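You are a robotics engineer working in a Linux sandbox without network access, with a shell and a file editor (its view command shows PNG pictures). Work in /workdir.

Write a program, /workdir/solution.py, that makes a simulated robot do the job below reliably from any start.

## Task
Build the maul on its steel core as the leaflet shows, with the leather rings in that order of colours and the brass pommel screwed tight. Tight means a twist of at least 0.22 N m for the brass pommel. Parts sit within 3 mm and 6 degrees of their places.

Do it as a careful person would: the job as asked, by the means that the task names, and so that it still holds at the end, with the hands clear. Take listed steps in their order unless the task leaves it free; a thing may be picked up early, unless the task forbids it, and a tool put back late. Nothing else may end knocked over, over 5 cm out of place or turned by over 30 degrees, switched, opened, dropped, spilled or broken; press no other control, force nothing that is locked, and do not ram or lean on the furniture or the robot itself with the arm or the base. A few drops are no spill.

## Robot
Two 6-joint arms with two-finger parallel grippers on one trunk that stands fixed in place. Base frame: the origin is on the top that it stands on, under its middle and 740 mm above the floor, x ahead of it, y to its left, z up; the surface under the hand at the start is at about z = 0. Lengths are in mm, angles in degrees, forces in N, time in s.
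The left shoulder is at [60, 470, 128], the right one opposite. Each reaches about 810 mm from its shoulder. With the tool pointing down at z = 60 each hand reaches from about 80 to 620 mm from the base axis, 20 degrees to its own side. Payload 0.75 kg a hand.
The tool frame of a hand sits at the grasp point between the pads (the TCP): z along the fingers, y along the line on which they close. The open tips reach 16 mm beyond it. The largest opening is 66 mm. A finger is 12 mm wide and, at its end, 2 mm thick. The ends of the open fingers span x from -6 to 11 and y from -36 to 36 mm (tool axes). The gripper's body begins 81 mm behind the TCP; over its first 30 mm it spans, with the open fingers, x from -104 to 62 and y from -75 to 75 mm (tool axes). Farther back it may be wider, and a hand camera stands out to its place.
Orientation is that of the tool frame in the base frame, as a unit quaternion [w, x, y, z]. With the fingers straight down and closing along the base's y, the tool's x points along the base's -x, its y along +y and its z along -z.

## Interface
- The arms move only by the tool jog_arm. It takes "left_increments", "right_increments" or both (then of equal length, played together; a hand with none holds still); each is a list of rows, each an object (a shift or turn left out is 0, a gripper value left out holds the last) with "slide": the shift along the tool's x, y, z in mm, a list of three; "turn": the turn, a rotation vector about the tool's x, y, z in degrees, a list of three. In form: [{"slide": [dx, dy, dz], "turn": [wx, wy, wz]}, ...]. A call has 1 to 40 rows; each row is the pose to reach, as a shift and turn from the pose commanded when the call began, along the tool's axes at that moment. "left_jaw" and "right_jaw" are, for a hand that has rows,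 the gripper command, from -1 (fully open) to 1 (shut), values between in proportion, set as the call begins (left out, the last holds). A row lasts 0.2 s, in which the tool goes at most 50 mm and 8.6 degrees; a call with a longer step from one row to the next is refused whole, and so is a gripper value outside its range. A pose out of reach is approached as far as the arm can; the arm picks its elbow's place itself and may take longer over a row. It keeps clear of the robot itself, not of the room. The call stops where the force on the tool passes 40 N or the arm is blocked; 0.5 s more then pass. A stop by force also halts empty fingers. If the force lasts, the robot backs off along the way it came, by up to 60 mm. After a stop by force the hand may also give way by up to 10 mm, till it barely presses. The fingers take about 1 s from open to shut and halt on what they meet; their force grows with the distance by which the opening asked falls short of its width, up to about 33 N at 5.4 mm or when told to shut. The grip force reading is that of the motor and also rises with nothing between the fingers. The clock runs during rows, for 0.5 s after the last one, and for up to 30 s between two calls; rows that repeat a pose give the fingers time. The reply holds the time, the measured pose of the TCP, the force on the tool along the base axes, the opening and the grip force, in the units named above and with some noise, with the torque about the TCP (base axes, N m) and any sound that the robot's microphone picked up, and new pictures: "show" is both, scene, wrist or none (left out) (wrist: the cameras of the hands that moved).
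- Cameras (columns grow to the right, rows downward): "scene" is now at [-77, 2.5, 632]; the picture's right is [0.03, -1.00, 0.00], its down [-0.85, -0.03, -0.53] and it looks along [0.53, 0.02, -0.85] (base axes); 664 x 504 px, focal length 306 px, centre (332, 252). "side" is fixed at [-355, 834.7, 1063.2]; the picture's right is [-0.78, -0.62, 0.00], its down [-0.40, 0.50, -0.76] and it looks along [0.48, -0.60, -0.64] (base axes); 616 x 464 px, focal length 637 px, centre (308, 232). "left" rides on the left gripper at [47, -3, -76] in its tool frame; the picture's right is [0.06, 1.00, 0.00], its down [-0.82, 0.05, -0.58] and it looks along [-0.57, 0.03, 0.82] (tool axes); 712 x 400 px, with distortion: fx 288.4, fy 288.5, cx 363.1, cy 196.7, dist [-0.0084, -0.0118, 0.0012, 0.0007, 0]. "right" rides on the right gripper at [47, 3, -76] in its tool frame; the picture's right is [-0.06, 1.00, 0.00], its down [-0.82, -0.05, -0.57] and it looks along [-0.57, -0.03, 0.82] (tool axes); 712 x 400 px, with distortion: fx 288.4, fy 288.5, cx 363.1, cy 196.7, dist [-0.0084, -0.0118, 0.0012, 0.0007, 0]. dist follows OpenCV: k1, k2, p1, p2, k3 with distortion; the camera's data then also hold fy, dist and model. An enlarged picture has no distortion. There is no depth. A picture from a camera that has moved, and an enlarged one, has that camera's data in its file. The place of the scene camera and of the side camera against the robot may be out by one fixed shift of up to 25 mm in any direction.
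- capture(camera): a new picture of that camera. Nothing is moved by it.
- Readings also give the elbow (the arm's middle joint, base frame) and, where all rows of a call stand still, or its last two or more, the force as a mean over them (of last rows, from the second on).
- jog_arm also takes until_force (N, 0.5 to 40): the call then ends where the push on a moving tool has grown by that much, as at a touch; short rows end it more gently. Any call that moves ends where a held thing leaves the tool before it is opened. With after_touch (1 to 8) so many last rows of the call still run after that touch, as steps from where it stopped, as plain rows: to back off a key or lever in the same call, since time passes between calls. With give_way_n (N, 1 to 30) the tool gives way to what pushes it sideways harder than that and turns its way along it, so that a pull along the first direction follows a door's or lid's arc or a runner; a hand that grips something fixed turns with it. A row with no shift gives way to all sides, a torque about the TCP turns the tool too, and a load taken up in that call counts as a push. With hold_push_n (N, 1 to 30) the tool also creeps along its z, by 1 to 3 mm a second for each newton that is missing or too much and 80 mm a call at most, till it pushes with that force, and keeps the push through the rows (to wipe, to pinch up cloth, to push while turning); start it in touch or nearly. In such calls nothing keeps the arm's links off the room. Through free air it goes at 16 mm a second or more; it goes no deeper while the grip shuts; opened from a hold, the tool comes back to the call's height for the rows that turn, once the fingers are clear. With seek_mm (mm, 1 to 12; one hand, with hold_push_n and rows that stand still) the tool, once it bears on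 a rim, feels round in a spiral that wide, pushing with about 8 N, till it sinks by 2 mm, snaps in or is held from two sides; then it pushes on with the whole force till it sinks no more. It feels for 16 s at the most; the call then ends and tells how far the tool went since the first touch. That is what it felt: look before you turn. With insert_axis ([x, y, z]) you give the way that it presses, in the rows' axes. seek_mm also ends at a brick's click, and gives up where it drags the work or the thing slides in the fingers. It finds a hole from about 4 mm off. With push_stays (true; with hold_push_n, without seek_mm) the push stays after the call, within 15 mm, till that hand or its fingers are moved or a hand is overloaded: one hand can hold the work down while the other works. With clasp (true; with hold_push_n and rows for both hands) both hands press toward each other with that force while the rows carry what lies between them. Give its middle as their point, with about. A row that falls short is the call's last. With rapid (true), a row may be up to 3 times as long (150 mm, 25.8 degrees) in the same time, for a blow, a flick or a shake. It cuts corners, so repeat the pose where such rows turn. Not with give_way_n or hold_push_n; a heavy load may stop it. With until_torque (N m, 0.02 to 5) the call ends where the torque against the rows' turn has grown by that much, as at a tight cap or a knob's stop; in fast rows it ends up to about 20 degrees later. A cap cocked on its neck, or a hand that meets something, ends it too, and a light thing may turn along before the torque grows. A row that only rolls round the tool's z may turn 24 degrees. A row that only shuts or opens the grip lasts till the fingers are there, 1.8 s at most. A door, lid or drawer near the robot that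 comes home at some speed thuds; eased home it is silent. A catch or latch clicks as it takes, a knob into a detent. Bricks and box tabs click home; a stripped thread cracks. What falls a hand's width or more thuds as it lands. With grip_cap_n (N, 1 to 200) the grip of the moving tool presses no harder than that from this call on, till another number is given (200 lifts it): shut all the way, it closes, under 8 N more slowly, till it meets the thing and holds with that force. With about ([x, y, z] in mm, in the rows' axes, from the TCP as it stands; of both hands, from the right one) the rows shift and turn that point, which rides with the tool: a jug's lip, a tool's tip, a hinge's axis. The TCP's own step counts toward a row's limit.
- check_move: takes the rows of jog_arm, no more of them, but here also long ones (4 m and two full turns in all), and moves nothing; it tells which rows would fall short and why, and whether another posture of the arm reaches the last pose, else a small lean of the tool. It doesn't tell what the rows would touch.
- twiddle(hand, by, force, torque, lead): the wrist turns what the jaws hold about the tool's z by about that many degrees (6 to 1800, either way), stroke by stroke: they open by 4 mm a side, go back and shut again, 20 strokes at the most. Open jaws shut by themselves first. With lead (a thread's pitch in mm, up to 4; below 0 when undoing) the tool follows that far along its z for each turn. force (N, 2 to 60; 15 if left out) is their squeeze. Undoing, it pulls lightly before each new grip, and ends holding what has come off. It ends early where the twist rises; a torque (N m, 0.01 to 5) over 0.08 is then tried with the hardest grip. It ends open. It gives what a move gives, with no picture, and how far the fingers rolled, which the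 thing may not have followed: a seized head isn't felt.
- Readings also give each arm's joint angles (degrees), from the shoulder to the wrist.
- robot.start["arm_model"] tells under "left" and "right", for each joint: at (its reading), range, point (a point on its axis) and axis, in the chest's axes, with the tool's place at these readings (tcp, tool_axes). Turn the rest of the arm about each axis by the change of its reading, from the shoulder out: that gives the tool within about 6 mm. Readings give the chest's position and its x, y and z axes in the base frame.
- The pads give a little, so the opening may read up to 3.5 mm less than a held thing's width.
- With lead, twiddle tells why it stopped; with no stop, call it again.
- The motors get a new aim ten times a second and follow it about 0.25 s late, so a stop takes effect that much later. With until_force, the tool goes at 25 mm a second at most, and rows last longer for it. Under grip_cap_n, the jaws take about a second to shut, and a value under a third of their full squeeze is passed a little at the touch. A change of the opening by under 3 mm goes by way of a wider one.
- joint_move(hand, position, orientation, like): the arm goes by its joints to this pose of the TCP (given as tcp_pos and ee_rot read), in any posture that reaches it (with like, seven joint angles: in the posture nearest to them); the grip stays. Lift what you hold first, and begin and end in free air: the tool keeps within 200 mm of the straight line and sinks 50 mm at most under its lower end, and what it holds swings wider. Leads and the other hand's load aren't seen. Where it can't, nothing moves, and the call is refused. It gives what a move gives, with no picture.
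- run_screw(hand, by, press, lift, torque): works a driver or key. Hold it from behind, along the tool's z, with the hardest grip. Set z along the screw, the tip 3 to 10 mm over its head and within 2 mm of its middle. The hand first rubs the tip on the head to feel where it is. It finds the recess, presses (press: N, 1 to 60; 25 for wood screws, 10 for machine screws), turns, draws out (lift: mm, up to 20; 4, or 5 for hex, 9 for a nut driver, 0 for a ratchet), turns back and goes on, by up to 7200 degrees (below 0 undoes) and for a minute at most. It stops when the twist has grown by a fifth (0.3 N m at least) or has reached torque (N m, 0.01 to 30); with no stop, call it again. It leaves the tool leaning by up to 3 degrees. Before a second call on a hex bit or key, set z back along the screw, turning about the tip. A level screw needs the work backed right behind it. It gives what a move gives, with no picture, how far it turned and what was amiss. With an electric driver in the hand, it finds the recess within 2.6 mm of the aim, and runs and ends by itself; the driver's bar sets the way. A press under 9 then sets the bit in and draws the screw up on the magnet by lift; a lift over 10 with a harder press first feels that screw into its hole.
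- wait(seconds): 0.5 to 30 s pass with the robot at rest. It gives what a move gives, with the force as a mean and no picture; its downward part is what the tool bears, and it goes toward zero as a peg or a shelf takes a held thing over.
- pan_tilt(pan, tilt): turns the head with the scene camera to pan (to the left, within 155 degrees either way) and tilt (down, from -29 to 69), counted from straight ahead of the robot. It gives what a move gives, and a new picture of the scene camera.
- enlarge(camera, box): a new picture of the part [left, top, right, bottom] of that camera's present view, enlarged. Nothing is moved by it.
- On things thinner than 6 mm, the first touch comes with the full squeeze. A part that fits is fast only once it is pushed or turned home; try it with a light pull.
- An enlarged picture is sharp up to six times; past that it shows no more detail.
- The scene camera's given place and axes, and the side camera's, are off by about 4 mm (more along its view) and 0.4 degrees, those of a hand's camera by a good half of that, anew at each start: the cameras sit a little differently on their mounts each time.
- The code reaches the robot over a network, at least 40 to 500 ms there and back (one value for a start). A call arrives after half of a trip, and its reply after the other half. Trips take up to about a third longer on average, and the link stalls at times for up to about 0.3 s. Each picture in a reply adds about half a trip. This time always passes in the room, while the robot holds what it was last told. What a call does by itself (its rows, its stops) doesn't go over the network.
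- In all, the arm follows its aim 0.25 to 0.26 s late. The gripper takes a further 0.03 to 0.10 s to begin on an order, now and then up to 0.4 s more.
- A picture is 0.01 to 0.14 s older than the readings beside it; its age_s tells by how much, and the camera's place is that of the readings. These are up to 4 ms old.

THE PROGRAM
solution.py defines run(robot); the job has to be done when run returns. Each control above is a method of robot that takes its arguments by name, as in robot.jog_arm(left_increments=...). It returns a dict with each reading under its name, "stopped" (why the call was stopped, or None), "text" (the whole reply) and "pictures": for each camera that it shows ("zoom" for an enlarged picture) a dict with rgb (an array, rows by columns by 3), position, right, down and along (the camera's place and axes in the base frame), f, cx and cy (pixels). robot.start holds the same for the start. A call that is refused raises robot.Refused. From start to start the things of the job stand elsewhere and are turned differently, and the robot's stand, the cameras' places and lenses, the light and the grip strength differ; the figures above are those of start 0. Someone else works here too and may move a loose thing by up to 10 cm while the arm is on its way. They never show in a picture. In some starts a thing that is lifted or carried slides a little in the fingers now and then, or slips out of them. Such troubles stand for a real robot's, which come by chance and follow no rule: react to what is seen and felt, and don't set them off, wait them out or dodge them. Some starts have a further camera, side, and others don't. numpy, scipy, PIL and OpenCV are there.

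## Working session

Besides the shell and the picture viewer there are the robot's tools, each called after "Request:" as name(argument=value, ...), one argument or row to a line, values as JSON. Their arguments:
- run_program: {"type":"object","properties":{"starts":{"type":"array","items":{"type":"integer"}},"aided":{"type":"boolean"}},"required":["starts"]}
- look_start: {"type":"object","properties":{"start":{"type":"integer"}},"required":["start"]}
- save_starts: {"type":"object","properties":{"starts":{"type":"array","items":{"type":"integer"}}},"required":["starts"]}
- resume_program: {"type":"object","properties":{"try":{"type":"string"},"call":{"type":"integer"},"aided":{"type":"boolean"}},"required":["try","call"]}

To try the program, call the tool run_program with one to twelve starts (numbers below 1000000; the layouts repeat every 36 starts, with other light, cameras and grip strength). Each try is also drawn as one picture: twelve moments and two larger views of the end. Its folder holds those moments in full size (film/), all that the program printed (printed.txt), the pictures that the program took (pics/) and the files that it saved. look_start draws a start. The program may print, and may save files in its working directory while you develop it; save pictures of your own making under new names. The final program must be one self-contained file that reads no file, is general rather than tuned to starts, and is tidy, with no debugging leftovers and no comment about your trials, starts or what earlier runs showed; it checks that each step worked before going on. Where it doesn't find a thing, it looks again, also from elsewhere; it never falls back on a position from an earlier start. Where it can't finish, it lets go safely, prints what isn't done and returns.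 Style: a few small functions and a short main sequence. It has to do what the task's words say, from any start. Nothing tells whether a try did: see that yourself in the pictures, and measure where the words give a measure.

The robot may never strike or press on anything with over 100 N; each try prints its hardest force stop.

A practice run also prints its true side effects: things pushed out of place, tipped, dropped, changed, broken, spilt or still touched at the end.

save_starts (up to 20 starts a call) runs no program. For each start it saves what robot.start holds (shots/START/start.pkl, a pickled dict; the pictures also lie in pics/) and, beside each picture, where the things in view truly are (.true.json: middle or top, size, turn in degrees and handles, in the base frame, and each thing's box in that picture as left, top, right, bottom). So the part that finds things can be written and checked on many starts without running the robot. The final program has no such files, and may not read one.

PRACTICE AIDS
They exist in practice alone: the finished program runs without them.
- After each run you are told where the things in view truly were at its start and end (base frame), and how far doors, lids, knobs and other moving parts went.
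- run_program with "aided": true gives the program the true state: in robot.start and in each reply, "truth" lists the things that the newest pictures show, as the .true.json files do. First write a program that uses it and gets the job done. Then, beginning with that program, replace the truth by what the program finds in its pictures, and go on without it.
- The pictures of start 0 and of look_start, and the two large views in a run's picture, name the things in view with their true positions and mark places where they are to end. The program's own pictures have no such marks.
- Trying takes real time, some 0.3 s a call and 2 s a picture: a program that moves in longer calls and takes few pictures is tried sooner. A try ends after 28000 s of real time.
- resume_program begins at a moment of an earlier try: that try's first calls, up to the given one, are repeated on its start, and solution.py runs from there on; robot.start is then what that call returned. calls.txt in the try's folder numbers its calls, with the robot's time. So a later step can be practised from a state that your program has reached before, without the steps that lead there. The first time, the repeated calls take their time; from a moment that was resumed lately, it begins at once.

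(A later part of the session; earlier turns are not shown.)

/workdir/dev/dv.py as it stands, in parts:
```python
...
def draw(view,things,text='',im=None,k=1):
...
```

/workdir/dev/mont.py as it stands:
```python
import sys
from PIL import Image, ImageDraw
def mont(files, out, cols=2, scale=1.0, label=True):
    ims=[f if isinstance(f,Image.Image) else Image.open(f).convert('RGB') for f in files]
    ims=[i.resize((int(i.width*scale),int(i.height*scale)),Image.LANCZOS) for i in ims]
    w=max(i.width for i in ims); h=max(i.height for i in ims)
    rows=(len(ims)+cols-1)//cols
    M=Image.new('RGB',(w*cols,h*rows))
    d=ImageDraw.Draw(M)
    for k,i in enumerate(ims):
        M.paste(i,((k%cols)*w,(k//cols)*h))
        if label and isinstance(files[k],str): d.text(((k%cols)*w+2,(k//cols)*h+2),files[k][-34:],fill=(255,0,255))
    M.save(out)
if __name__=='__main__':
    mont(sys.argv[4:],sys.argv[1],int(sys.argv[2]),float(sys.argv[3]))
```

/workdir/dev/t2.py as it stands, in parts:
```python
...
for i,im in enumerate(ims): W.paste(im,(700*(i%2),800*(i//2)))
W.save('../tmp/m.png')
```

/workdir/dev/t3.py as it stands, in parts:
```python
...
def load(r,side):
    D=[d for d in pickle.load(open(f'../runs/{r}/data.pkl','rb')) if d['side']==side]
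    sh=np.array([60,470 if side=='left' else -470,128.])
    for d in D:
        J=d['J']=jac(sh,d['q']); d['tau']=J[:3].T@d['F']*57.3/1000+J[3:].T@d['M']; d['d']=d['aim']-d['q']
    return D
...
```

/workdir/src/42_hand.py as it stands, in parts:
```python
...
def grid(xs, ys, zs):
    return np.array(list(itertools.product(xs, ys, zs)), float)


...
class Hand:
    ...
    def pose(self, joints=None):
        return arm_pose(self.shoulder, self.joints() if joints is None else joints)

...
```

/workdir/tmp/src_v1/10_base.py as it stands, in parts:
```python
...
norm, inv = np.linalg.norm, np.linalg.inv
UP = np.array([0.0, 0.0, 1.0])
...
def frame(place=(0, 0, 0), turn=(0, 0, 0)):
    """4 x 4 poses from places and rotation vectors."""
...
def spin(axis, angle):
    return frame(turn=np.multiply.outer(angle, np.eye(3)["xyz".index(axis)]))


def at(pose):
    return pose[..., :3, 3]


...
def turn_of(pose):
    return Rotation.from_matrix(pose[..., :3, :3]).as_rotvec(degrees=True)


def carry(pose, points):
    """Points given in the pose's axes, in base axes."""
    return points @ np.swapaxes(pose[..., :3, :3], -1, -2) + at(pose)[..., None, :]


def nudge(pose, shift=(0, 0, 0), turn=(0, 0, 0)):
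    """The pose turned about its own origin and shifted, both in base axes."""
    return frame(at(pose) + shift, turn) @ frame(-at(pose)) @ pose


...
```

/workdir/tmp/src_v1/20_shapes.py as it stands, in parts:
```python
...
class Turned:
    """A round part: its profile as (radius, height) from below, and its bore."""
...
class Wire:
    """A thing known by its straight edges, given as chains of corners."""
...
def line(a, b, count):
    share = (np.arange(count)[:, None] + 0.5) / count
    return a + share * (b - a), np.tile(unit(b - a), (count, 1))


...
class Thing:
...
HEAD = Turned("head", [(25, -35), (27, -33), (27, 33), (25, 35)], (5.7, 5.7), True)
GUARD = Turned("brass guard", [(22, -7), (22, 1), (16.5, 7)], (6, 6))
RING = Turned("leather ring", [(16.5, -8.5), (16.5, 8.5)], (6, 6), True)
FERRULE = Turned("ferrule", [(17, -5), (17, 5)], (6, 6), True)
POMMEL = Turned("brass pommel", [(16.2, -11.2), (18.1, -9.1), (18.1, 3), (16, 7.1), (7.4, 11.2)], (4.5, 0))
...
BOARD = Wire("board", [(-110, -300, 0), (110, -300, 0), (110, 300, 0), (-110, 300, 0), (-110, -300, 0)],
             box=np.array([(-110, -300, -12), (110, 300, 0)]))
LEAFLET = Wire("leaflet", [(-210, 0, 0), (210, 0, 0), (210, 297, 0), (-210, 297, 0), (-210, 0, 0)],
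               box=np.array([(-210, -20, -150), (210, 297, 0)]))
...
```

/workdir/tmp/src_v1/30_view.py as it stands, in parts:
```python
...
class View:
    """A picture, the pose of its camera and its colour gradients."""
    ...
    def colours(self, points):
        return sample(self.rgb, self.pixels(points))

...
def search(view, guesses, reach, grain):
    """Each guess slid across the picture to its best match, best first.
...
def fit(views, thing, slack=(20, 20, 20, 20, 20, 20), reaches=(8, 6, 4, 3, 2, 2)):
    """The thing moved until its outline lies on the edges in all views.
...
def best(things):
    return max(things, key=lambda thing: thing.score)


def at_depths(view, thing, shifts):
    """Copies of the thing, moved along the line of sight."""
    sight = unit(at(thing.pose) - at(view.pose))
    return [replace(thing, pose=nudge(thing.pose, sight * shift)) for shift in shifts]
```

View /workdir/tmp/m.png

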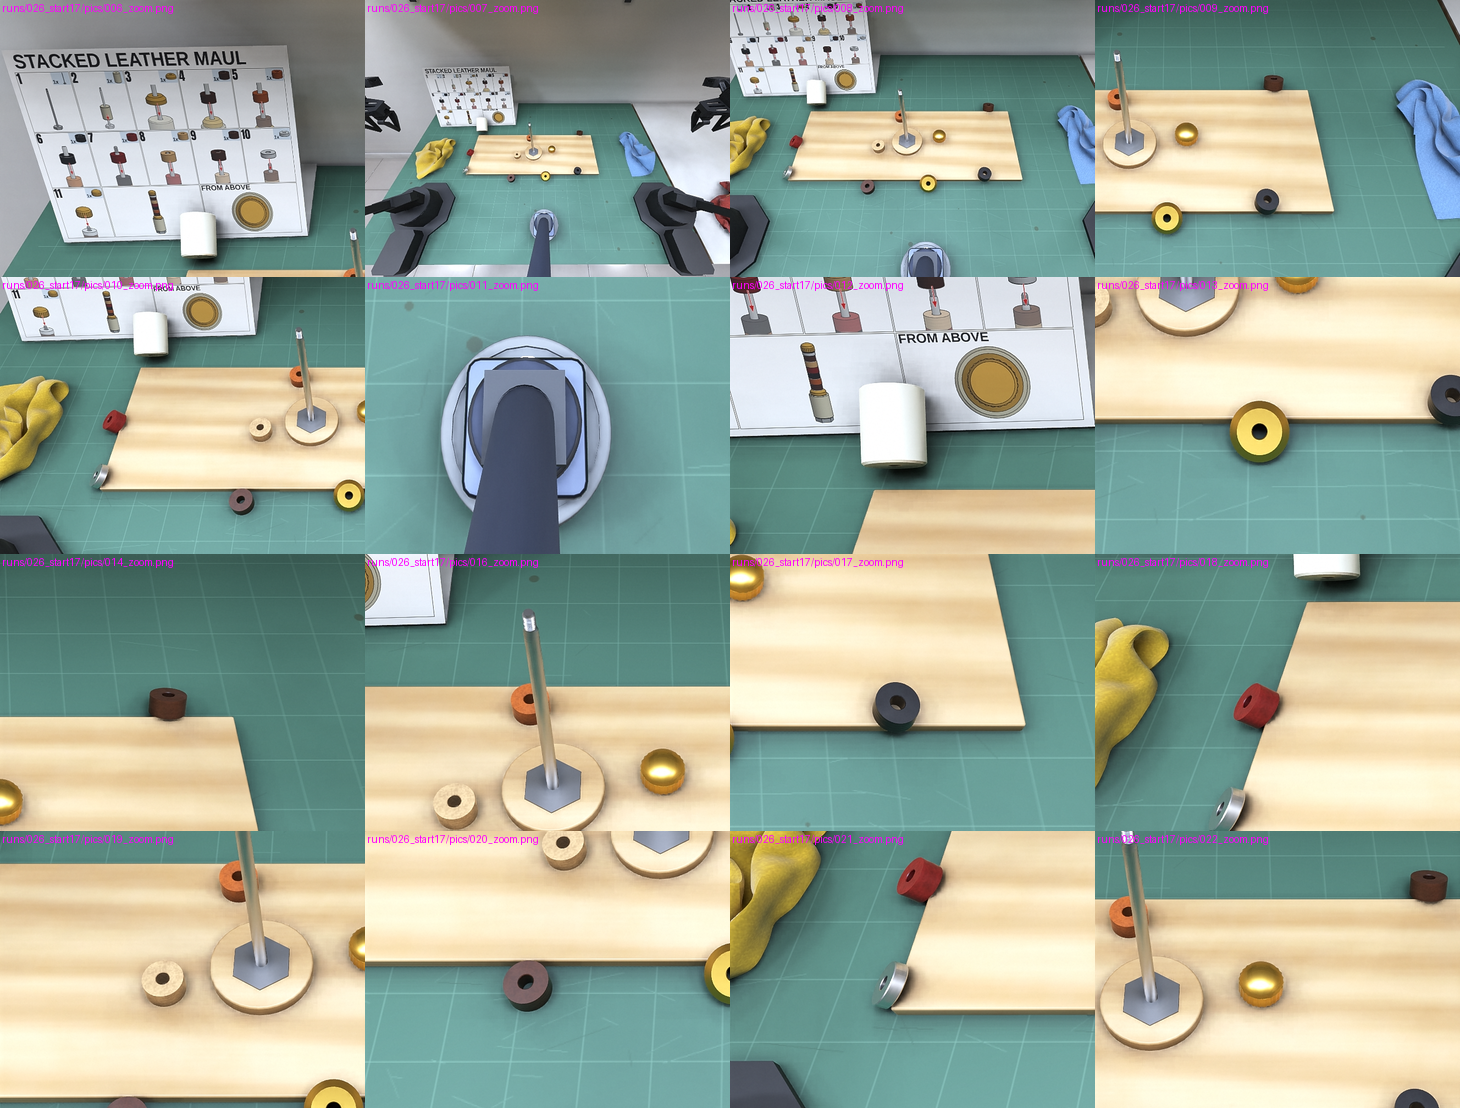

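Request:
run_program(
  starts=[0,4,5,7,9,12,15,18,19,46],
  aided=true,
)

```text
start 0: the program ran to its end; ended at 10 s after 20 calls; force stops 0; side effects: none; picture: runs/027_start0/film.png
truly, at the start (base frame, mm): maul head middle [140.0, -102.0, 26.0], turned -91.0 degrees; brass guard middle [321.0, -203.0, 19.0], turned 94.0 degrees; leather grip ring middle [157.0, -168.0, 9.0], turned -74.0 degrees; leather grip ring middle [333.0, 219.0, 21.0], turned -163.0 degrees; leather grip ring middle [435.0, -7.0, 14.0], turned 119.0 degrees; leather grip ring middle [226.0, 1.0, 21.0], turned -54.0 degrees; leather grip ring middle [351.0, -363.0, 9.0], turned 60.0 degrees; leather grip ring middle [201.0, 94.0, 21.0], turned -66.0 degrees; ferrule middle [459.0, -161.0, 5.0], turned -111.0 degrees; brass pommel middle [187.0, -248.0, 18.0], turned -77.0 degrees; polishing cloth middle [305.0, 433.0, 15.0], its own corners [[346.0, 379.0, 1.0], [384.0, 504.0, 1.0], [378.0, 505.0, 1.0], [206.0, 461.0, 1.0]], 36% lying open; leaflet middle [578.0, 307.0, 133.0], turned -86.0 degrees; polishing cloth middle [331.0, -549.0, 15.0], its own corners [[405.0, -544.0, 1.0], [331.0, -500.0, 8.0], [192.0, -494.0, 1.0], [358.0, -623.0, 1.0]], 32% lying open; maul core middle [310.0, -45.0, 122.0], turned -90.0 degrees; maul kit board middle [310.0, -45.0, 12.0], turned -90.0 degrees
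truly, at the end (base frame, mm): maul head middle [140.0, -102.0, 26.0], turned -91.0 degrees; brass guard middle [321.0, -203.0, 19.0], turned 94.0 degrees; leather grip ring middle [157.0, -168.0, 9.0], turned -74.0 degrees; leather grip ring middle [333.0, 219.0, 21.0], turned -163.0 degrees; leather grip ring middle [435.0, -7.0, 14.0], turned 119.0 degrees; leather grip ring middle [226.0, 1.0, 21.0], turned -54.0 degrees; leather grip ring middle [351.0, -363.0, 9.0], turned 60.0 degrees; leather grip ring middle [201.0, 94.0, 21.0], turned -66.0 degrees; ferrule middle [459.0, -161.0, 5.0], turned -111.0 degrees; brass pommel middle [187.0, -248.0, 18.0], turned -77.0 degrees; polishing cloth middle [331.0, -549.0, 15.0], its own corners [[405.0, -544.0, 1.0], [331.0, -500.0, 8.0], [192.0, -494.0, 1.0], [358.0, -623.0, 1.0]], 32% lying open; polishing cloth middle [305.0, 433.0, 15.0], its own corners [[346.0, 379.0, 1.0], [384.0, 504.0, 1.0], [378.0, 505.0, 1.0], [206.0, 461.0, 1.0]], 36% lying open; leaflet middle [578.0, 307.0, 133.0], turned -86.0 degrees; red t-shirt middle [50.0, -861.0, 28.0], its own corners (two of the hem, then the upper outer ends) [[-13.0, -843.0, 2.0], [16.0, -930.0, 2.0], [46.0, -957.0, 1.0], [6.0, -779.0, 1.0]], the middle of its top edge [150.0, -882.0, 2.0], 20% lying open

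start 4: the program ran to its end; ended at 15 s after 20 calls; force stops 0; side effects: none; picture: runs/027_start4/film.png
truly, at the start (base frame, mm): maul head middle [294.0, 285.0, 40.0], turned -163.0 degrees; brass guard middle [228.0, -125.0, 13.0], turned -74.0 degrees; leather grip ring middle [337.0, -218.0, 21.0], turned 144.0 degrees; leather grip ring middle [401.0, 18.0, 21.0], turned 131.0 degrees; leather grip ring middle [263.0, 71.0, 21.0], turned -20.0 degrees; leather grip ring middle [499.0, 207.0, 9.0], turned -165.0 degrees; leather grip ring middle [411.0, 104.0, 21.0], turned 18.0 degrees; leather grip ring middle [401.0, 248.0, 21.0], turned 70.0 degrees; ferrule middle [340.0, 76.0, 17.0], turned -127.0 degrees; brass pommel middle [295.0, -84.0, 23.0], turned -173.0 degrees; maul core middle [360.0, -45.0, 122.0], turned -90.0 degrees; maul kit board middle [360.0, -45.0, 12.0], turned -90.0 degrees; polishing cloth middle [355.0, 433.0, 15.0], its own corners [[396.0, 379.0, 1.0], [434.0, 504.0, 1.0], [428.0, 505.0, 1.0], [256.0, 461.0, 1.0]], 36% lying open; leaflet middle [639.0, 252.0, 133.0], turned -92.0 degrees
truly, at the end (base frame, mm): maul head middle [294.0, 285.0, 40.0], turned -163.0 degrees; brass guard middle [228.0, -125.0, 13.0], turned -74.0 degrees; leather grip ring middle [337.0, -218.0, 21.0], turned 144.0 degrees; leather grip ring middle [401.0, 18.0, 21.0], turned 131.0 degrees; leather grip ring middle [263.0, 71.0, 21.0], turned -20.0 degrees; leather grip ring middle [499.0, 207.0, 9.0], turned -165.0 degrees; leather grip ring middle [411.0, 104.0, 21.0], turned 18.0 degrees; leather grip ring middle [401.0, 248.0, 21.0], turned 70.0 degrees; ferrule middle [340.0, 76.0, 17.0], turned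 -127.0 degrees; brass pommel middle [295.0, -84.0, 23.0], turned -173.0 degrees; polishing cloth middle [381.0, -549.0, 15.0], its own corners [[455.0, -544.0, 1.0], [381.0, -500.0, 8.0], [242.0, -494.0, 1.0], [408.0, -623.0, 1.0]], 32% lying open; polishing cloth middle [355.0, 433.0, 15.0], its own corners [[396.0, 379.0, 1.0], [434.0, 504.0, 1.0], [428.0, 505.0, 1.0], [256.0, 461.0, 1.0]], 36% lying open; red t-shirt middle [100.0, -861.0, 28.0], its own corners (two of the hem, then the upper outer ends) [[37.0, -843.0, 2.0], [66.0, -930.0, 2.0], [96.0, -957.0, 1.0], [56.0, -779.0, 1.0]], the middle of its top edge [200.0, -882.0, 2.0], 20% lying open

start 5: the program ran to its end; ended at 11 s after 20 calls; force stops 0; side effects: none; picture: runs/027_start5/film.png
truly, at the start (base frame, mm): maul head middle [192.0, 41.0, 27.0], turned -97.0 degrees; brass guard middle [245.0, -336.0, 17.0], turned -58.0 degrees; leather grip ring middle [407.0, 31.0, 21.0], turned 24.0 degrees; leather grip ring middle [223.0, -186.0, 9.0], turned 53.0 degrees; leather grip ring middle [422.0, -151.0, 21.0], turned 178.0 degrees; leather grip ring middle [291.0, -140.0, 21.0], turned -167.0 degrees; leather grip ring middle [480.0, -249.0, 16.0], turned -140.0 degrees; leather grip ring middle [434.0, -90.0, 21.0], turned 46.0 degrees; ferrule middle [429.0, 261.0, 14.0], turned 31.0 degrees; brass pommel middle [366.0, -206.0, 23.0], turned -90.0 degrees; maul core middle [360.0, -45.0, 122.0], turned -90.0 degrees; maul kit board middle [360.0, -45.0, 12.0], turned -90.0 degrees; leaflet middle [595.0, 190.0, 133.0], turned -93.0 degrees; polishing cloth middle [355.0, 433.0, 15.0], its own corners [[396.0, 379.0, 1.0], [434.0, 504.0, 1.0], [428.0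, 505.0, 1.0], [255.0, 462.0, 1.0]], 36% lying open
truly, at the end (base frame, mm): maul head middle [192.0, 41.0, 27.0], turned -97.0 degrees; brass guard middle [245.0, -336.0, 17.0], turned -58.0 degrees; leather grip ring middle [407.0, 31.0, 21.0], turned 24.0 degrees; leather grip ring middle [223.0, -186.0, 9.0], turned 53.0 degrees; leather grip ring middle [422.0, -151.0, 21.0], turned 178.0 degrees; leather grip ring middle [291.0, -140.0, 21.0], turned -167.0 degrees; leather grip ring middle [480.0, -249.0, 16.0], turned -140.0 degrees; leather grip ring middle [434.0, -90.0, 21.0], turned 46.0 degrees; ferrule middle [429.0, 261.0, 14.0], turned 31.0 degrees; brass pommel middle [366.0, -206.0, 23.0], turned -90.0 degrees; polishing cloth middle [381.0, -549.0, 15.0], its own corners [[456.0, -544.0, 1.0], [381.0, -500.0, 8.0], [242.0, -494.0, 1.0], [408.0, -623.0, 1.0]], 32% lying open; polishing cloth middle [355.0, 433.0, 15.0], its own corners [[396.0, 379.0, 1.0], [434.0, 504.0, 1.0], [428.0, 505.0, 1.0], [255.0, 462.0, 1.0]], 36% lying open; red t-shirt middle [100.0, -861.0, 28.0], its own corners (two of the hem, then the upper outer ends) [[37.0, -843.0, 2.0], [66.0, -930.0, 2.0], [96.0, -957.0, 1.0], [56.0, -779.0, 1.0]], the middle of its top edge [200.0, -882.0, 2.0], 20% lying open

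start 7: the program ran to its end; ended at 9 s after 20 calls; force stops 0; side effects: none; picture: runs/027_start7/film.png
truly, at the start (base frame, mm): maul head middle [170.0, 77.0, 40.0], turned -175.0 degrees; brass guard middle [435.0, -187.0, 14.0], turned -77.0 degrees; leather grip ring middle [430.0, -14.0, 16.0], turned -22.0 degrees; leather grip ring middle [259.0, 162.0, 21.0], turned 66.0 degrees; leather grip ring middle [219.0, -293.0, 21.0], turned 40.0 degrees; leather grip ring middle [236.0, 227.0, 21.0], turned 119.0 degrees; leather grip ring middle [368.0, -277.0, 21.0], turned 71.0 degrees; leather grip ring middle [279.0, -71.0, 21.0], turned -107.0 degrees; ferrule middle [408.0, 71.0, 17.0], turned 111.0 degrees; brass pommel middle [416.0, -94.0, 23.0], turned -84.0 degrees; polishing cloth middle [304.0, 483.0, 15.0], its own corners [[346.0, 429.0, 1.0], [384.0, 554.0, 1.0], [378.0, 555.0, 1.0], [205.0, 511.0, 1.0]], 36% lying open; maul core middle [310.0, 5.0, 122.0], turned -90.0 degrees; leaflet middle [557.0, 293.0, 133.0], turned -91.0 degrees; maul kit board middle [310.0, 5.0, 12.0], turned -90.0 degrees; polishing cloth middle [331.0, -499.0, 15.0], its own corners [[406.0, -494.0, 1.0], [331.0, -450.0, 8.0], [192.0, -444.0, 1.0], [358.0, -573.0, 1.0]], 32% lying open
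truly, at the end (base frame, mm): maul head middle [170.0, 77.0, 40.0], turned -175.0 degrees; brass guard middle [435.0, -187.0, 14.0], turned -77.0 degrees; leather grip ring middle [430.0, -14.0, 16.0], turned -22.0 degrees; leather grip ring middle [259.0, 162.0, 21.0], turned 66.0 degrees; leather grip ring middle [219.0, -293.0, 21.0], turned 40.0 degrees; leather grip ring middle [236.0, 227.0, 21.0], turned 119.0 degrees; leather grip ring middle [368.0, -277.0, 21.0], turned 71.0 degrees; leather grip ring middle [279.0, -71.0, 21.0], turned -107.0 degrees; ferrule middle [408.0, 71.0, 17.0], turned 111.0 degrees; brass pommel middle [416.0, -94.0, 23.0], turned -84.0 degrees; polishing cloth middle [304.0, 483.0, 15.0], its own corners [[346.0, 429.0, 1.0], [384.0, 554.0, 1.0], [378.0, 555.0, 1.0], [205.0, 511.0, 1.0]], 36% lying open; polishing cloth middle [331.0, -499.0, 15.0], its own corners [[406.0, -494.0, 1.0], [331.0, -450.0, 8.0], [192.0, -444.0, 1.0], [358.0, -573.0, 1.0]], 32% lying open; leaflet middle [557.0, 293.0, 133.0], turned -91.0 degrees; red t-shirt middle [50.0, -811.0, 28.0], its own corners (two of the hem, then the upper outer ends) [[-13.0, -793.0, 2.0], [16.0, -880.0, 2.0], [46.0, -907.0, 1.0], [6.0, -729.0, 1.0]], the middle of its top edge [150.0, -832.0, 2.0], 20% lying open

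start 9: the program ran to its end; ended at 11 s after 20 calls; force stops 0; side effects: none; picture: runs/027_start9/film.png
truly, at the start (base frame, mm): maul head middle [164.0, 286.0, 35.0], turned -135.0 degrees; brass guard middle [298.0, -21.0, 19.0], turned 76.0 degrees; leather grip ring middle [313.0, -268.0, 16.0], turned 178.0 degrees; leather grip ring middle [431.0, 166.0, 15.0], turned -90.0 degrees; leather grip ring middle [361.0, -38.0, 21.0], turned 90.0 degrees; leather grip ring middle [381.0, -92.0, 21.0], turned -71.0 degrees; leather grip ring middle [167.0, -173.0, 9.0], turned 127.0 degrees; leather grip ring middle [317.0, 251.0, 21.0], turned 28.0 degrees; ferrule middle [201.0, 202.0, 17.0], turned -99.0 degrees; brass pommel middle [175.0, 125.0, 11.0], turned -61.0 degrees; maul core middle [310.0, 55.0, 122.0], turned -90.0 degrees; maul kit board middle [310.0, 55.0, 12.0], turned -90.0 degrees; leaflet middle [568.0, 324.0, 133.0], turned -94.0 degrees; polishing cloth middle [331.0, -449.0, 15.0], its own corners [[405.0, -444.0, 1.0], [331.0, -400.0, 8.0], [192.0, -394.0, 1.0], [358.0, -523.0, 1.0]], 32% lying open
truly, at the end (base frame, mm): maul head middle [164.0, 286.0, 35.0], turned -135.0 degrees; brass guard middle [298.0, -21.0, 19.0], turned 76.0 degrees; leather grip ring middle [313.0, -268.0, 16.0], turned 178.0 degrees; leather grip ring middle [431.0, 166.0, 15.0], turned -90.0 degrees; leather grip ring middle [361.0, -38.0, 21.0], turned 90.0 degrees; leather grip ring middle [381.0, -92.0, 21.0], turned -71.0 degrees; leather grip ring middle [167.0, -173.0, 9.0], turned 127.0 degrees; leather grip ring middle [317.0, 251.0, 21.0], turned 28.0 degrees; ferrule middle [201.0, 202.0, 17.0], turned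 -99.0 degrees; brass pommel middle [175.0, 125.0, 11.0], turned -61.0 degrees; polishing cloth middle [305.0, 533.0, 15.0], its own corners [[346.0, 479.0, 1.0], [384.0, 604.0, 1.0], [378.0, 605.0, 1.0], [206.0, 561.0, 1.0]], 36% lying open; polishing cloth middle [331.0, -449.0, 15.0], its own corners [[405.0, -444.0, 1.0], [331.0, -400.0, 8.0], [192.0, -394.0, 1.0], [358.0, -523.0, 1.0]], 32% lying open; leaflet middle [568.0, 324.0, 133.0], turned -94.0 degrees

start 12: the program ran to its end; ended at 12 s after 20 calls; force stops 0; side effects: none; picture: runs/027_start12/film.png
truly, at the start (base frame, mm): maul head middle [131.0, 169.0, 26.0], turned 98.0 degrees; brass guard middle [186.0, -187.0, 14.0], turned 18.0 degrees; leather grip ring middle [332.0, -233.0, 21.0], turned 80.0 degrees; leather grip ring middle [340.0, 124.0, 21.0], turned -20.0 degrees; leather grip ring middle [447.0, -74.0, 9.0], turned 60.0 degrees; leather grip ring middle [361.0, 381.0, 9.0], turned 87.0 degrees; leather grip ring middle [241.0, -97.0, 21.0], turned -153.0 degrees; leather grip ring middle [347.0, 279.0, 21.0], turned -112.0 degrees; ferrule middle [366.0, 211.0, 17.0], turned 135.0 degrees; brass pommel middle [318.0, -116.0, 23.0], turned 88.0 degrees; maul core middle [310.0, 55.0, 122.0], turned -90.0 degrees; maul kit board middle [310.0, 55.0, 12.0], turned -90.0 degrees; leaflet middle [584.0, 318.0, 133.0], turned -92.0 degrees; polishing cloth middle [331.0, -449.0, 15.0], its own corners [[406.0, -444.0, 1.0], [331.0, -400.0, 8.0], [192.0, -394.0, 1.0], [358.0, -523.0, 1.0]], 32% lying open
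truly, at the end (base frame, mm): maul head middle [131.0, 169.0, 26.0], turned 98.0 degrees; brass guard middle [186.0, -187.0, 14.0], turned 18.0 degrees; leather grip ring middle [332.0, -233.0, 21.0], turned 80.0 degrees; leather grip ring middle [340.0, 124.0, 21.0], turned -20.0 degrees; leather grip ring middle [447.0, -74.0, 9.0], turned 60.0 degrees; leather grip ring middle [361.0, 381.0, 9.0], turned 87.0 degrees; leather grip ring middle [241.0, -97.0, 21.0], turned -153.0 degrees; leather grip ring middle [347.0, 279.0, 21.0], turned -112.0 degrees; ferrule middle [366.0, 211.0, 17.0], turned 135.0 degrees; brass pommel middle [318.0, -116.0, 23.0], turned 88.0 degrees; polishing cloth middle [304.0, 533.0, 15.0], its own corners [[346.0, 479.0, 1.0], [384.0, 604.0, 1.0], [378.0, 605.0, 1.0], [205.0, 561.0, 1.0]], 36% lying open; polishing cloth middle [331.0, -449.0, 15.0], its own corners [[406.0, -444.0, 1.0], [331.0, -400.0, 8.0], [192.0, -394.0, 1.0], [358.0, -523.0, 1.0]], 32% lying open; red t-shirt middle [50.0, -761.0, 28.0], its own corners (two of the hem, then the upper outer ends) [[-13.0, -743.0, 2.0], [16.0, -830.0, 2.0], [46.0, -857.0, 1.0], [6.0, -679.0, 1.0]], the middle of its top edge [150.0, -782.0, 2.0], 20% lying open; leaflet middle [584.0, 318.0, 133.0], turned -92.0 degrees

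start 15: the program ran to its end; ended at 16 s after 20 calls; force stops 0; side effects: none; picture: runs/027_start15/film.png
truly, at the start (base frame, mm): maul head middle [183.0, 300.0, 26.0], turned 88.0 degrees; brass guard middle [370.0, -99.0, 19.0], turned -116.0 degrees; leather grip ring middle [438.0, -56.0, 21.0], turned 143.0 degrees; leather grip ring middle [313.0, -180.0, 21.0], turned -49.0 degrees; leather grip ring middle [261.0, -112.0, 21.0], turned 0.0 degrees; leather grip ring middle [315.0, 315.0, 16.0], turned -147.0 degrees; leather grip ring middle [452.0, -209.0, 21.0], turned 87.0 degrees; leather grip ring middle [469.0, 178.0, 21.0], turned 19.0 degrees; ferrule middle [299.0, 35.0, 17.0], turned -114.0 degrees; brass pommel middle [425.0, 12.0, 23.0], turned 130.0 degrees; maul core middle [360.0, 5.0, 122.0], turned -90.0 degrees; maul kit board middle [360.0, 5.0, 12.0], turned -90.0 degrees; leaflet middle [628.0, 257.0, 133.0], turned -88.0 degrees; polishing cloth middle [354.0, 483.0, 15.0], its own corners [[396.0, 429.0, 1.0], [434.0, 554.0, 1.0], [428.0, 555.0, 1.0], [255.0, 512.0, 1.0]], 36% lying open
truly, at the end (base frame, mm): maul head middle [183.0, 300.0, 26.0], turned 88.0 degrees; brass guard middle [370.0, -99.0, 19.0], turned -116.0 degrees; leather grip ring middle [438.0, -56.0, 21.0], turned 143.0 degrees; leather grip ring middle [313.0, -180.0, 21.0], turned -49.0 degrees; leather grip ring middle [261.0, -112.0, 21.0], turned 0.0 degrees; leather grip ring middle [315.0, 315.0, 16.0], turned -147.0 degrees; leather grip ring middle [452.0, -209.0, 21.0], turned 87.0 degrees; leather grip ring middle [469.0, 178.0, 21.0], turned 19.0 degrees; ferrule middle [299.0, 35.0, 17.0], turned -114.0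 degrees; brass pommel middle [425.0, 12.0, 23.0], turned 130.0 degrees; polishing cloth middle [354.0, 483.0, 15.0], its own corners [[396.0, 429.0, 1.0], [434.0, 554.0, 1.0], [428.0, 555.0, 1.0], [255.0, 512.0, 1.0]], 36% lying open; polishing cloth middle [381.0, -499.0, 15.0], its own corners [[456.0, -494.0, 1.0], [381.0, -450.0, 8.0], [242.0, -444.0, 1.0], [408.0, -573.0, 1.0]], 32% lying open; red t-shirt middle [100.0, -811.0, 28.0], its own corners (two of the hem, then the upper outer ends) [[37.0, -793.0, 2.0], [66.0, -880.0, 2.0], [96.0, -907.0, 1.0], [56.0, -729.0, 1.0]], the middle of its top edge [200.0, -832.0, 2.0], 20% lying open

start 18: the program ran to its end; ended at 10 s after 20 calls; force stops 0; side effects: none; picture: runs/027_start18/film.png
truly, at the start (base frame, mm): maul head middle [452.0, 17.0, 35.0], turned -21.0 degrees; brass guard middle [165.0, -196.0, 7.0], turned 135.0 degrees; leather grip ring middle [397.0, 165.0, 21.0], turned -95.0 degrees; leather grip ring middle [217.0, 121.0, 21.0], turned -51.0 degrees; leather grip ring middle [413.0, -194.0, 21.0], turned 51.0 degrees; leather grip ring middle [162.0, 160.0, 9.0], turned 3.0 degrees; leather grip ring middle [233.0, -280.0, 9.0], turned -22.0 degrees; leather grip ring middle [162.0, 44.0, 9.0], turned 134.0 degrees; ferrule middle [278.0, -51.0, 17.0], turned 0.0 degrees; brass pommel middle [434.0, -86.0, 17.0], turned 74.0 degrees; maul core middle [310.0, 55.0, 122.0], turned -90.0 degrees; maul kit board middle [310.0, 55.0, 12.0], turned -90.0 degrees; polishing cloth middle [331.0, -449.0, 15.0], its own corners [[405.0, -444.0, 1.0], [331.0, -400.0, 8.0], [192.0, -394.0, 1.0], [358.0, -523.0, 1.0]], 32% lying open; leaflet middle [559.0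, 424.0, 133.0], turned -87.0 degrees
truly, at the end (base frame, mm): maul head middle [452.0, 17.0, 35.0], turned -21.0 degrees; brass guard middle [165.0, -196.0, 7.0], turned 135.0 degrees; leather grip ring middle [397.0, 165.0, 21.0], turned -95.0 degrees; leather grip ring middle [217.0, 121.0, 21.0], turned -51.0 degrees; leather grip ring middle [413.0, -194.0, 21.0], turned 51.0 degrees; leather grip ring middle [162.0, 160.0, 9.0], turned 3.0 degrees; leather grip ring middle [233.0, -280.0, 9.0], turned -22.0 degrees; leather grip ring middle [162.0, 44.0, 9.0], turned 134.0 degrees; ferrule middle [278.0, -51.0, 17.0], turned 0.0 degrees; brass pommel middle [434.0, -86.0, 17.0], turned 74.0 degrees; polishing cloth middle [305.0, 533.0, 15.0], its own corners [[346.0, 479.0, 1.0], [384.0, 604.0, 1.0], [378.0, 605.0, 1.0], [206.0, 561.0, 1.0]], 36% lying open; polishing cloth middle [331.0, -449.0, 15.0], its own corners [[405.0, -444.0, 1.0], [331.0, -400.0, 8.0], [192.0, -394.0, 1.0], [358.0, -523.0, 1.0]], 32% lying open; leaflet middle [559.0, 424.0, 133.0], turned -87.0 degrees

start 19: the program ran to its end; ended at 14 s after 20 calls; force stops 0; side effects: none; picture: runs/027_start19/film.png
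truly, at the start (base frame, mm): maul head middle [303.0, 301.0, 26.0], turned 176.0 degrees; brass guard middle [430.0, -101.0, 15.0], turned 16.0 degrees; leather grip ring middle [412.0, 13.0, 21.0], turned -56.0 degrees; leather grip ring middle [401.0, 95.0, 21.0], turned -85.0 degrees; leather grip ring middle [336.0, -105.0, 21.0], turned 156.0 degrees; leather grip ring middle [163.0, -1.0, 9.0], turned -133.0 degrees; leather grip ring middle [334.0, -314.0, 21.0], turned 10.0 degrees; leather grip ring middle [444.0, 155.0, 9.0], turned -15.0 degrees; ferrule middle [349.0, 149.0, 17.0], turned -171.0 degrees; brass pommel middle [239.0, 23.0, 23.0], turned 29.0 degrees; maul core middle [310.0, -45.0, 122.0], turned -90.0 degrees; maul kit board middle [310.0, -45.0, 12.0], turned -90.0 degrees; leaflet middle [581.0, 262.0, 133.0], turned -89.0 degrees; polishing cloth middle [305.0, 433.0, 15.0], its own corners [[346.0, 379.0, 1.0], [384.0, 504.0, 1.0], [378.0, 505.0, 1.0], [205.0, 461.0, 1.0]], 36% lying open
truly, at the end (base frame, mm): maul head middle [303.0, 301.0, 26.0], turned 176.0 degrees; brass guard middle [430.0, -101.0, 15.0], turned 16.0 degrees; leather grip ring middle [412.0, 13.0, 21.0], turned -56.0 degrees; leather grip ring middle [401.0, 95.0, 21.0], turned -85.0 degrees; leather grip ring middle [336.0, -105.0, 21.0], turned 156.0 degrees; leather grip ring middle [163.0, -1.0, 9.0], turned -133.0 degrees; leather grip ring middle [334.0, -314.0, 21.0], turned 10.0 degrees; leather grip ring middle [444.0, 155.0, 9.0], turned -15.0 degrees; ferrule middle [349.0, 149.0, 17.0], turned -171.0 degrees; brass pommel middle [239.0, 23.0, 23.0], turned 29.0 degrees; polishing cloth middle [331.0, -549.0, 15.0], its own corners [[406.0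, -544.0, 1.0], [331.0, -500.0, 8.0], [192.0, -494.0, 1.0], [358.0, -623.0, 1.0]], 32% lying open; polishing cloth middle [305.0, 433.0, 15.0], its own corners [[346.0, 379.0, 1.0], [384.0, 504.0, 1.0], [378.0, 505.0, 1.0], [205.0, 461.0, 1.0]], 36% lying open; leaflet middle [581.0, 262.0, 133.0], turned -89.0 degrees

start 46: the program ran to its end; ended at 19 s after 20 calls; force stops 0; side effects: none; picture: runs/027_start46/film.png
truly, at the start (base frame, mm): maul head middle [269.0, 42.0, 47.0], turned 46.0 degrees; brass guard middle [266.0, -285.0, 19.0], turned 18.0 degrees; leather grip ring middle [224.0, -174.0, 9.0], turned -92.0 degrees; leather grip ring middle [481.0, 210.0, 15.0], turned 72.0 degrees; leather grip ring middle [324.0, -356.0, 15.0], turned -110.0 degrees; leather grip ring middle [302.0, 264.0, 16.0], turned 32.0 degrees; leather grip ring middle [490.0, -193.0, 9.0], turned 41.0 degrees; leather grip ring middle [290.0, -147.0, 21.0], turned -168.0 degrees; ferrule middle [214.0, 208.0, 5.0], turned -20.0 degrees; brass pommel middle [368.0, -237.0, 23.0], turned -117.0 degrees; maul core middle [360.0, -45.0, 122.0], turned -90.0 degrees; maul kit board middle [360.0, -45.0, 12.0], turned -90.0 degrees; polishing cloth middle [381.0, -549.0, 15.0], its own corners [[455.0, -544.0, 1.0], [381.0, -500.0, 8.0], [242.0, -494.0, 1.0], [408.0, -623.0, 1.0]], 32% lying open; leaflet middle [628.0, 254.0, 133.0], turned -88.0 degrees
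truly, at the end (base frame, mm): maul head middle [269.0, 42.0, 47.0], turned 46.0 degrees; brass guard middle [266.0, -285.0, 19.0], turned 18.0 degrees; leather grip ring middle [224.0, -174.0, 9.0], turned -92.0 degrees; leather grip ring middle [481.0, 210.0, 15.0], turned 72.0 degrees; leather grip ring middle [324.0, -356.0, 15.0], turned -110.0 degrees; leather grip ring middle [302.0, 264.0, 16.0], turned 32.0 degrees; leather grip ring middle [490.0, -193.0, 9.0], turned 41.0 degrees; leather grip ring middle [290.0, -147.0, 21.0], turned -168.0 degrees; ferrule middle [214.0, 208.0, 5.0], turned -20.0 degrees; brass pommel middle [368.0, -237.0, 23.0], turned -117.0 degrees; polishing cloth middle [381.0, -549.0, 15.0], its own corners [[455.0, -544.0, 1.0], [381.0, -500.0, 8.0], [242.0, -494.0, 1.0], [408.0, -623.0, 1.0]], 32% lying open; polishing cloth middle [355.0, 433.0, 15.0], its own corners [[396.0, 379.0, 1.0], [434.0, 504.0, 1.0], [428.0, 505.0, 1.0], [256.0, 461.0, 1.0]], 36% lying open; red t-shirt middle [100.0, -861.0, 28.0], its own corners (two of the hem, then the upper outer ends) [[37.0, -843.0, 2.0], [66.0, -930.0, 2.0], [96.0, -957.0, 1.0], [56.0, -779.0, 1.0]], the middle of its top edge [200.0, -882.0, 2.0], 20% lying open
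```

```bash
cd /workdir/dev && cat > sv.py <<'EOF'
"survey data"
exec(open('/workdir/dev/dv.py').read())
import time
SHP={'maul head':HEAD,'brass guard':GUARD,'leather grip ring':RING,'ferrule':FERRULE,'brass pommel':POMMEL}
DATA={}
for d in sorted(glob.glob('/workdir/runs/02[67]_start*')):
    V,T=pickle.load(open(d+'/views.pkl','rb')); DATA[int(d.split('start')[1])]=(V,T)
def tr(T,n): return [t for t in T if t['name']==n]
EOF
cat > s1.py <<'EOF'
exec(open('sv.py').read())
ims=[]
for n,(V,T) in DATA.items():
    t0=time.time()
    v=View(*V['full'])
    g=[Thing(BOARD,frame((x,y,12),(0,0,a))) for x,y,a in grid(range(250,451,40),range(-150,151,60),(-8,-4,0,4,8))]
    b=best(fit([v],m,(30,30,30,.5,.5,10),(5,4,3,2)) for m in search(v,g,40,5)[:8])
    v2=View(*V['over']); b=fit([v2],b,(30,30,30,.5,.5,10),(5,3,2,2))
    c=np.array(tr(T,'maul kit board')[0]['centre'])
    t1=time.time()
    g=[Thing(LEAFLET,frame((x,y,0),(0,0,a-90))@spin('x',63.2)) for x,y,a in grid(range(400,641,40),range(-600,601,60),(-10,-5,0,5,10))]
    l=best(fit([v],m,(30,30,30,1,1,10),(5,4,3,2)) for m in search(v,g,40,5)[:8]); s0=l.score
    v3=View(*V['leaflet']); l=fit([v3],l,(30,30,30,1,1,10))
    lt=tr(T,'leaflet')[0]; L=frame((*lt['centre'][:2],0))@spin('z',lt['yaw'])@frame((0,-96,0))@spin('x',63.2)
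    print(n,'board',at(b.pose)-c,turn_of(b.pose).round(2).tolist(),round(b.score,2),'leaf',at(l.pose)-at(L),turn_of(l.pose@inv(L)),round(s0,2),round(l.score,2),round(t1-t0,1),round(time.time()-t1,1))
    if n in(0,7,17,46):
        ims+= [draw(v2,[b]),draw(v3,[l])]
        pts=carry(l.pose,grid(np.arange(297,0,-.6),np.arange(-210,210,.6),[0])[:,[1,0,2]]).reshape(495,700,3)
        im=v3.colours(pts); 
        for x in range(-200,201,50): cv2.putText(im,str(x),(int((x+210)/.6),490),0,.4,(255,0,0)); cv2.line(im,(int((x+210)/.6),475),(int((x+210)/.6),495),(255,0,0))
        for y in range(50,297,50): cv2.putText(im,str(y),(0,int((297-y)/.6)),0,.4,(255,0,0))
        ims.append(Image.fromarray(im))
mont(ims[:9],'../tmp/m.png',3,.75)
EOF
python3 s1.py
```

```text
17 board [-11.3  14.   -3.4] [0.06, -0.15, 0.12] 0.86 leaf [-17.3  11.8  10.5] [-0.4  2.7 -0.8] 0.81 0.76 0.5 0.6
0 board [  2.1 -12.3  -1.5] [0.14, -0.1, 0.16] 0.93 leaf [ -1.8 -12.9   9.9] [-0.9  1.5 -1.7] 0.81 0.68 0.4 0.7
12 board [12.6  1.9  2.7] [0.01, 0.21, -0.1] 0.89 leaf [ 8.4 -1.3 15.6] [-0.3  2.6 -1.2] 0.84 0.8 0.6 1.2
15 board [-6.5 15.7 -3.5] [0.2, -0.07, -0.41] 0.88 leaf [-9.  14.  10.1] [-0.3  2.  -2.3] 0.84 0.71 0.3 0.8
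18 board [-11.1 -23.6  -5.2] [-0.23, 0.26, -0.12] 0.91 leaf [-15.1 -26.7   3.7] [-1.3  3.  -1.8] 0.78 0.81 0.5 0.8
19 board [12.8 14.1 -4. ] [-0.09, -0.14, -0.17] 0.9 leaf [ 7.9 12.2  9.5] [-0.8  2.  -2. ] 0.81 0.73 0.4 0.7
4 board [ -8.2 -14.4  -1.4] [-0.08, 0.11, 0.54] 0.85 leaf [-14.7 -13.5   8.4] [-0.9  2.  -0.7] 0.81 0.75 0.4 1.2
46 board [-2.6 12.5  2.8] [-0.05, 0.24, 0.03] 0.88 leaf [-7.  12.5 12.5] [-1.   1.6 -2.1] 0.83 0.67 0.4 0.8
5 board [ 8.5  3.4 -8. ] [-0.11, -0.09, 0.15] 0.87 leaf [4.5 2.6 1.4] [-1.3  1.2 -1.6] 0.79 0.63 0.2 0.5
7 board [16.1  8.4 -4.7] [0.21, -0.17, -0.31] 0.82 leaf [11.6  5.7 10.9] [-0.1  2.7 -1.9] 0.81 0.82 0.3 0.5
9 board [-18.6  -5.9  -3. ] [-0.17, -0.02, 0.25] 0.91 leaf [-24.6  -8.1   8.1] [-0.7  2.9 -0.5] 0.78 0.83 0.3 0.4
```

View /workdir/tmp/m.png

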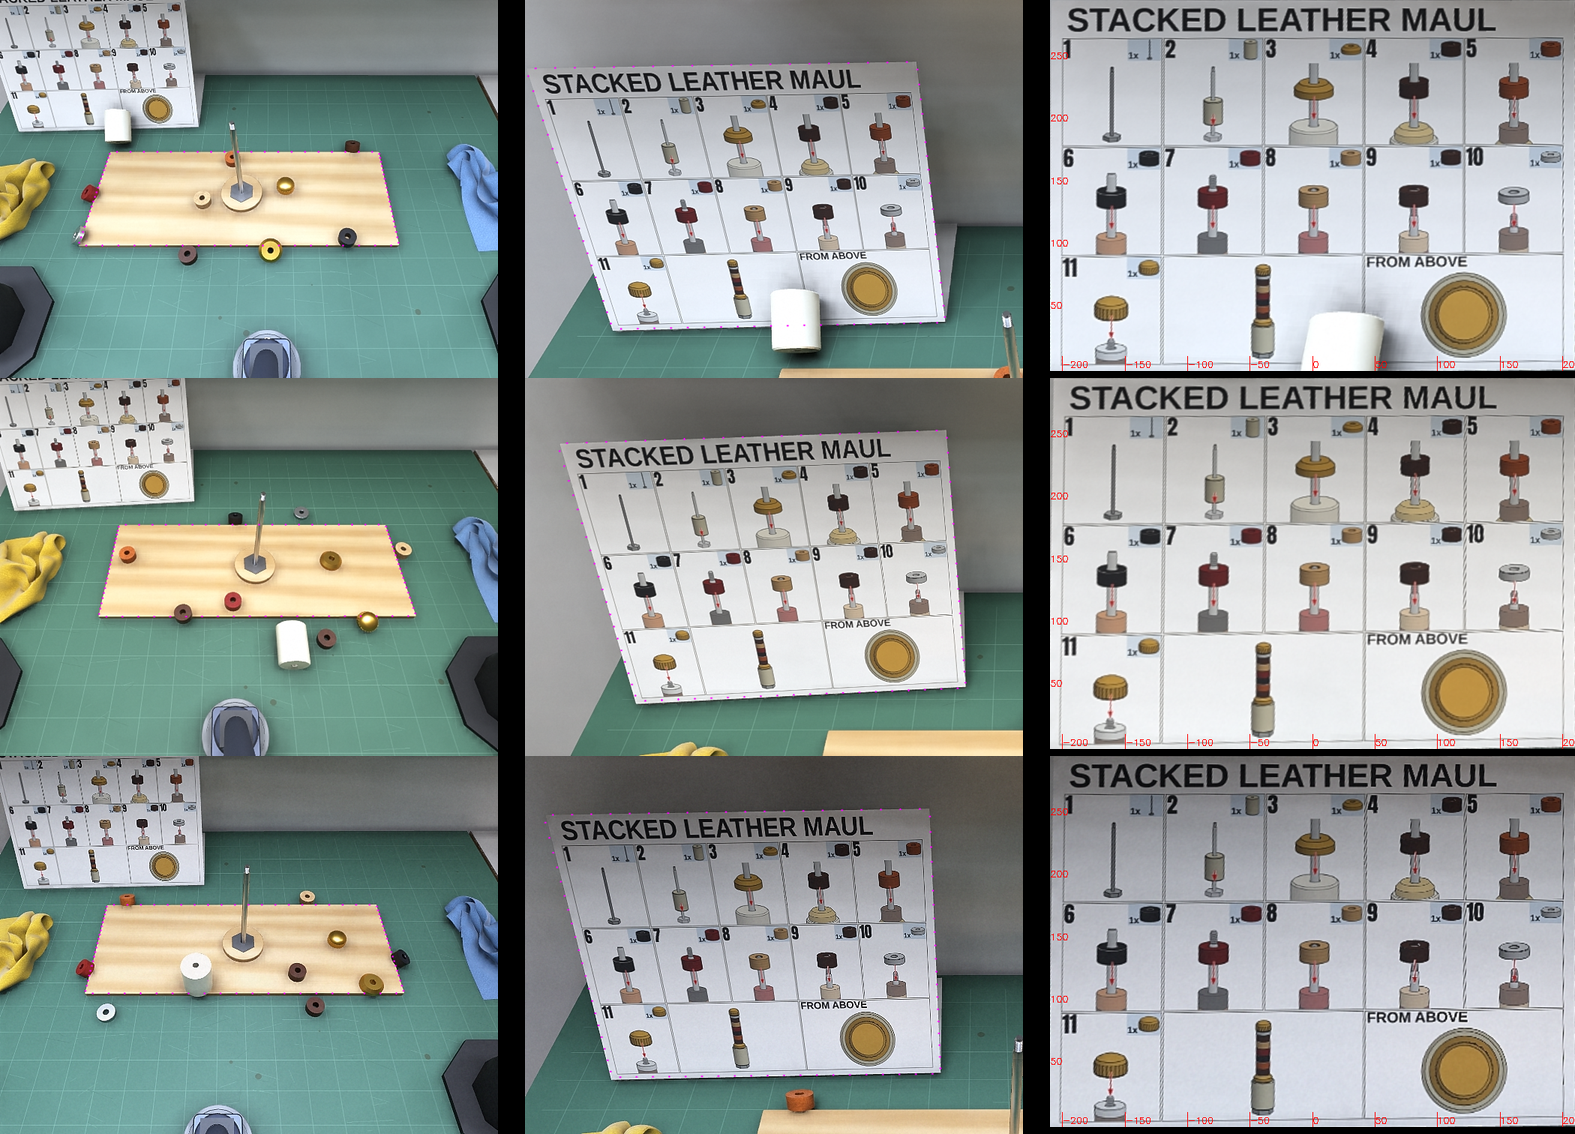

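```bash
cd /workdir/dev && cat > s2.py <<'EOF'
exec(open('sv.py').read())
ims=[]; R={}; P={}
for n,(V,T) in DATA.items():
    v2=View(*V['over']); c=np.array(tr(T,'maul kit board')[0]['centre'])
    b=search(v2,[Thing(BOARD,frame(c))],40,3)[0]; b=fit([v2],b,(30,30,30,.5,.5,10),(5,3,2,2,2))
    fix=frame(c)@inv(b.pose)
    def VV(k): r,p,f,ce=V[k]; return View(r,fix@p,f,ce)
    v3=VV('leaflet'); lt=tr(T,'leaflet')[0]; L=frame((*lt['centre'][:2],0))@spin('z',lt['yaw'])@frame((0,-96,0))@spin('x',65)
    for w,h in itertools.product((210,),(290,294,297,300,303,306)):
        W=Wire('l',[(-w,0,0),(w,0,0),(w,h,0),(-w,h,0),(-w,0,0)])
        l=best(fit([v3],m,(30,30,30,3,3,10)) for m in search(v3,at_depths(v3,Thing(W,L),range(-30,31,10)),20,1.5)[:3])
        R.setdefault((w,h),[]).append([l.score,*at(inv(L)@l.pose),*turn_of(inv(L)@l.pose)])
    v=VV('pole')
    for r in(48,49,50,51,52):
        S=Turned('foot',[(r,0)],(1e-6,0))
        p=best(fit([v],m,(30,30,.1,.1,.1,.1)) for m in search(v,[Thing(S,frame())],10,.5)[:1]) 
        g=Thing(S,nudge(p.pose,-at(p.pose)[2]*UP)); p=fit([v],g,(30,30,.1,.1,.1,.1))
        P.setdefault(r,[]).append([p.score,*at(p.pose)])
        if r==50 and n in(0,7,17,46): ims.append(draw(v,[p]))
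np.set_printoptions(precision=2)
for k,a in list(R.items())+list(P.items()): print(k,np.median(a,0),np.std(a,0))
mont(ims,'../tmp/m.png',4,.55)
EOF
python3 s2.py
```

```text
(210, 290) [ 0.69  0.73 15.07  6.99 -3.96 -0.14 -0.04] [ 0.08  4.2  12.37 24.4   2.08  1.    0.42]
(210, 294) [ 0.86 -0.19 11.19 -1.63 -4.88  0.52 -0.06] [0.07 1.77 2.57 8.87 1.28 0.79 0.29]
(210, 297) [ 0.79  1.27  8.82  9.44 -4.96 -0.89 -0.07] [0.05 1.61 3.39 8.77 1.39 1.29 0.29]
(210, 300) [ 0.93  0.37  5.48  3.58 -5.02 -0.17 -0.01] [0.02 0.51 1.55 1.03 0.14 0.28 0.28]
(210, 303) [ 0.87 -0.92  2.4  -2.75 -4.79  1.03 -0.12] [0.04 0.73 1.56 1.13 0.16 0.31 0.29]
(210, 306) [  0.78  -0.34  -1.06 -11.84  -1.96  -0.01  -0.04] [0.03 1.49 1.54 3.58 1.66 0.92 0.28]
48 [ 0.28  3.78 -3.43 -0.  ] [0.02 2.04 6.03 0.  ]
49 [ 0.32  2.58 -2.16  0.  ] [0.03 1.77 4.15 0.  ]
50 [ 0.35  4.94 -2.18  0.  ] [0.02 1.84 3.43 0.  ]
51 [ 0.25  5.08  1.23 -0.  ] [0.03 2.79 2.81 0.  ]
52 [ 0.29  5.64  0.93 -0.  ] [0.03 1.35 1.02 0.  ]
```

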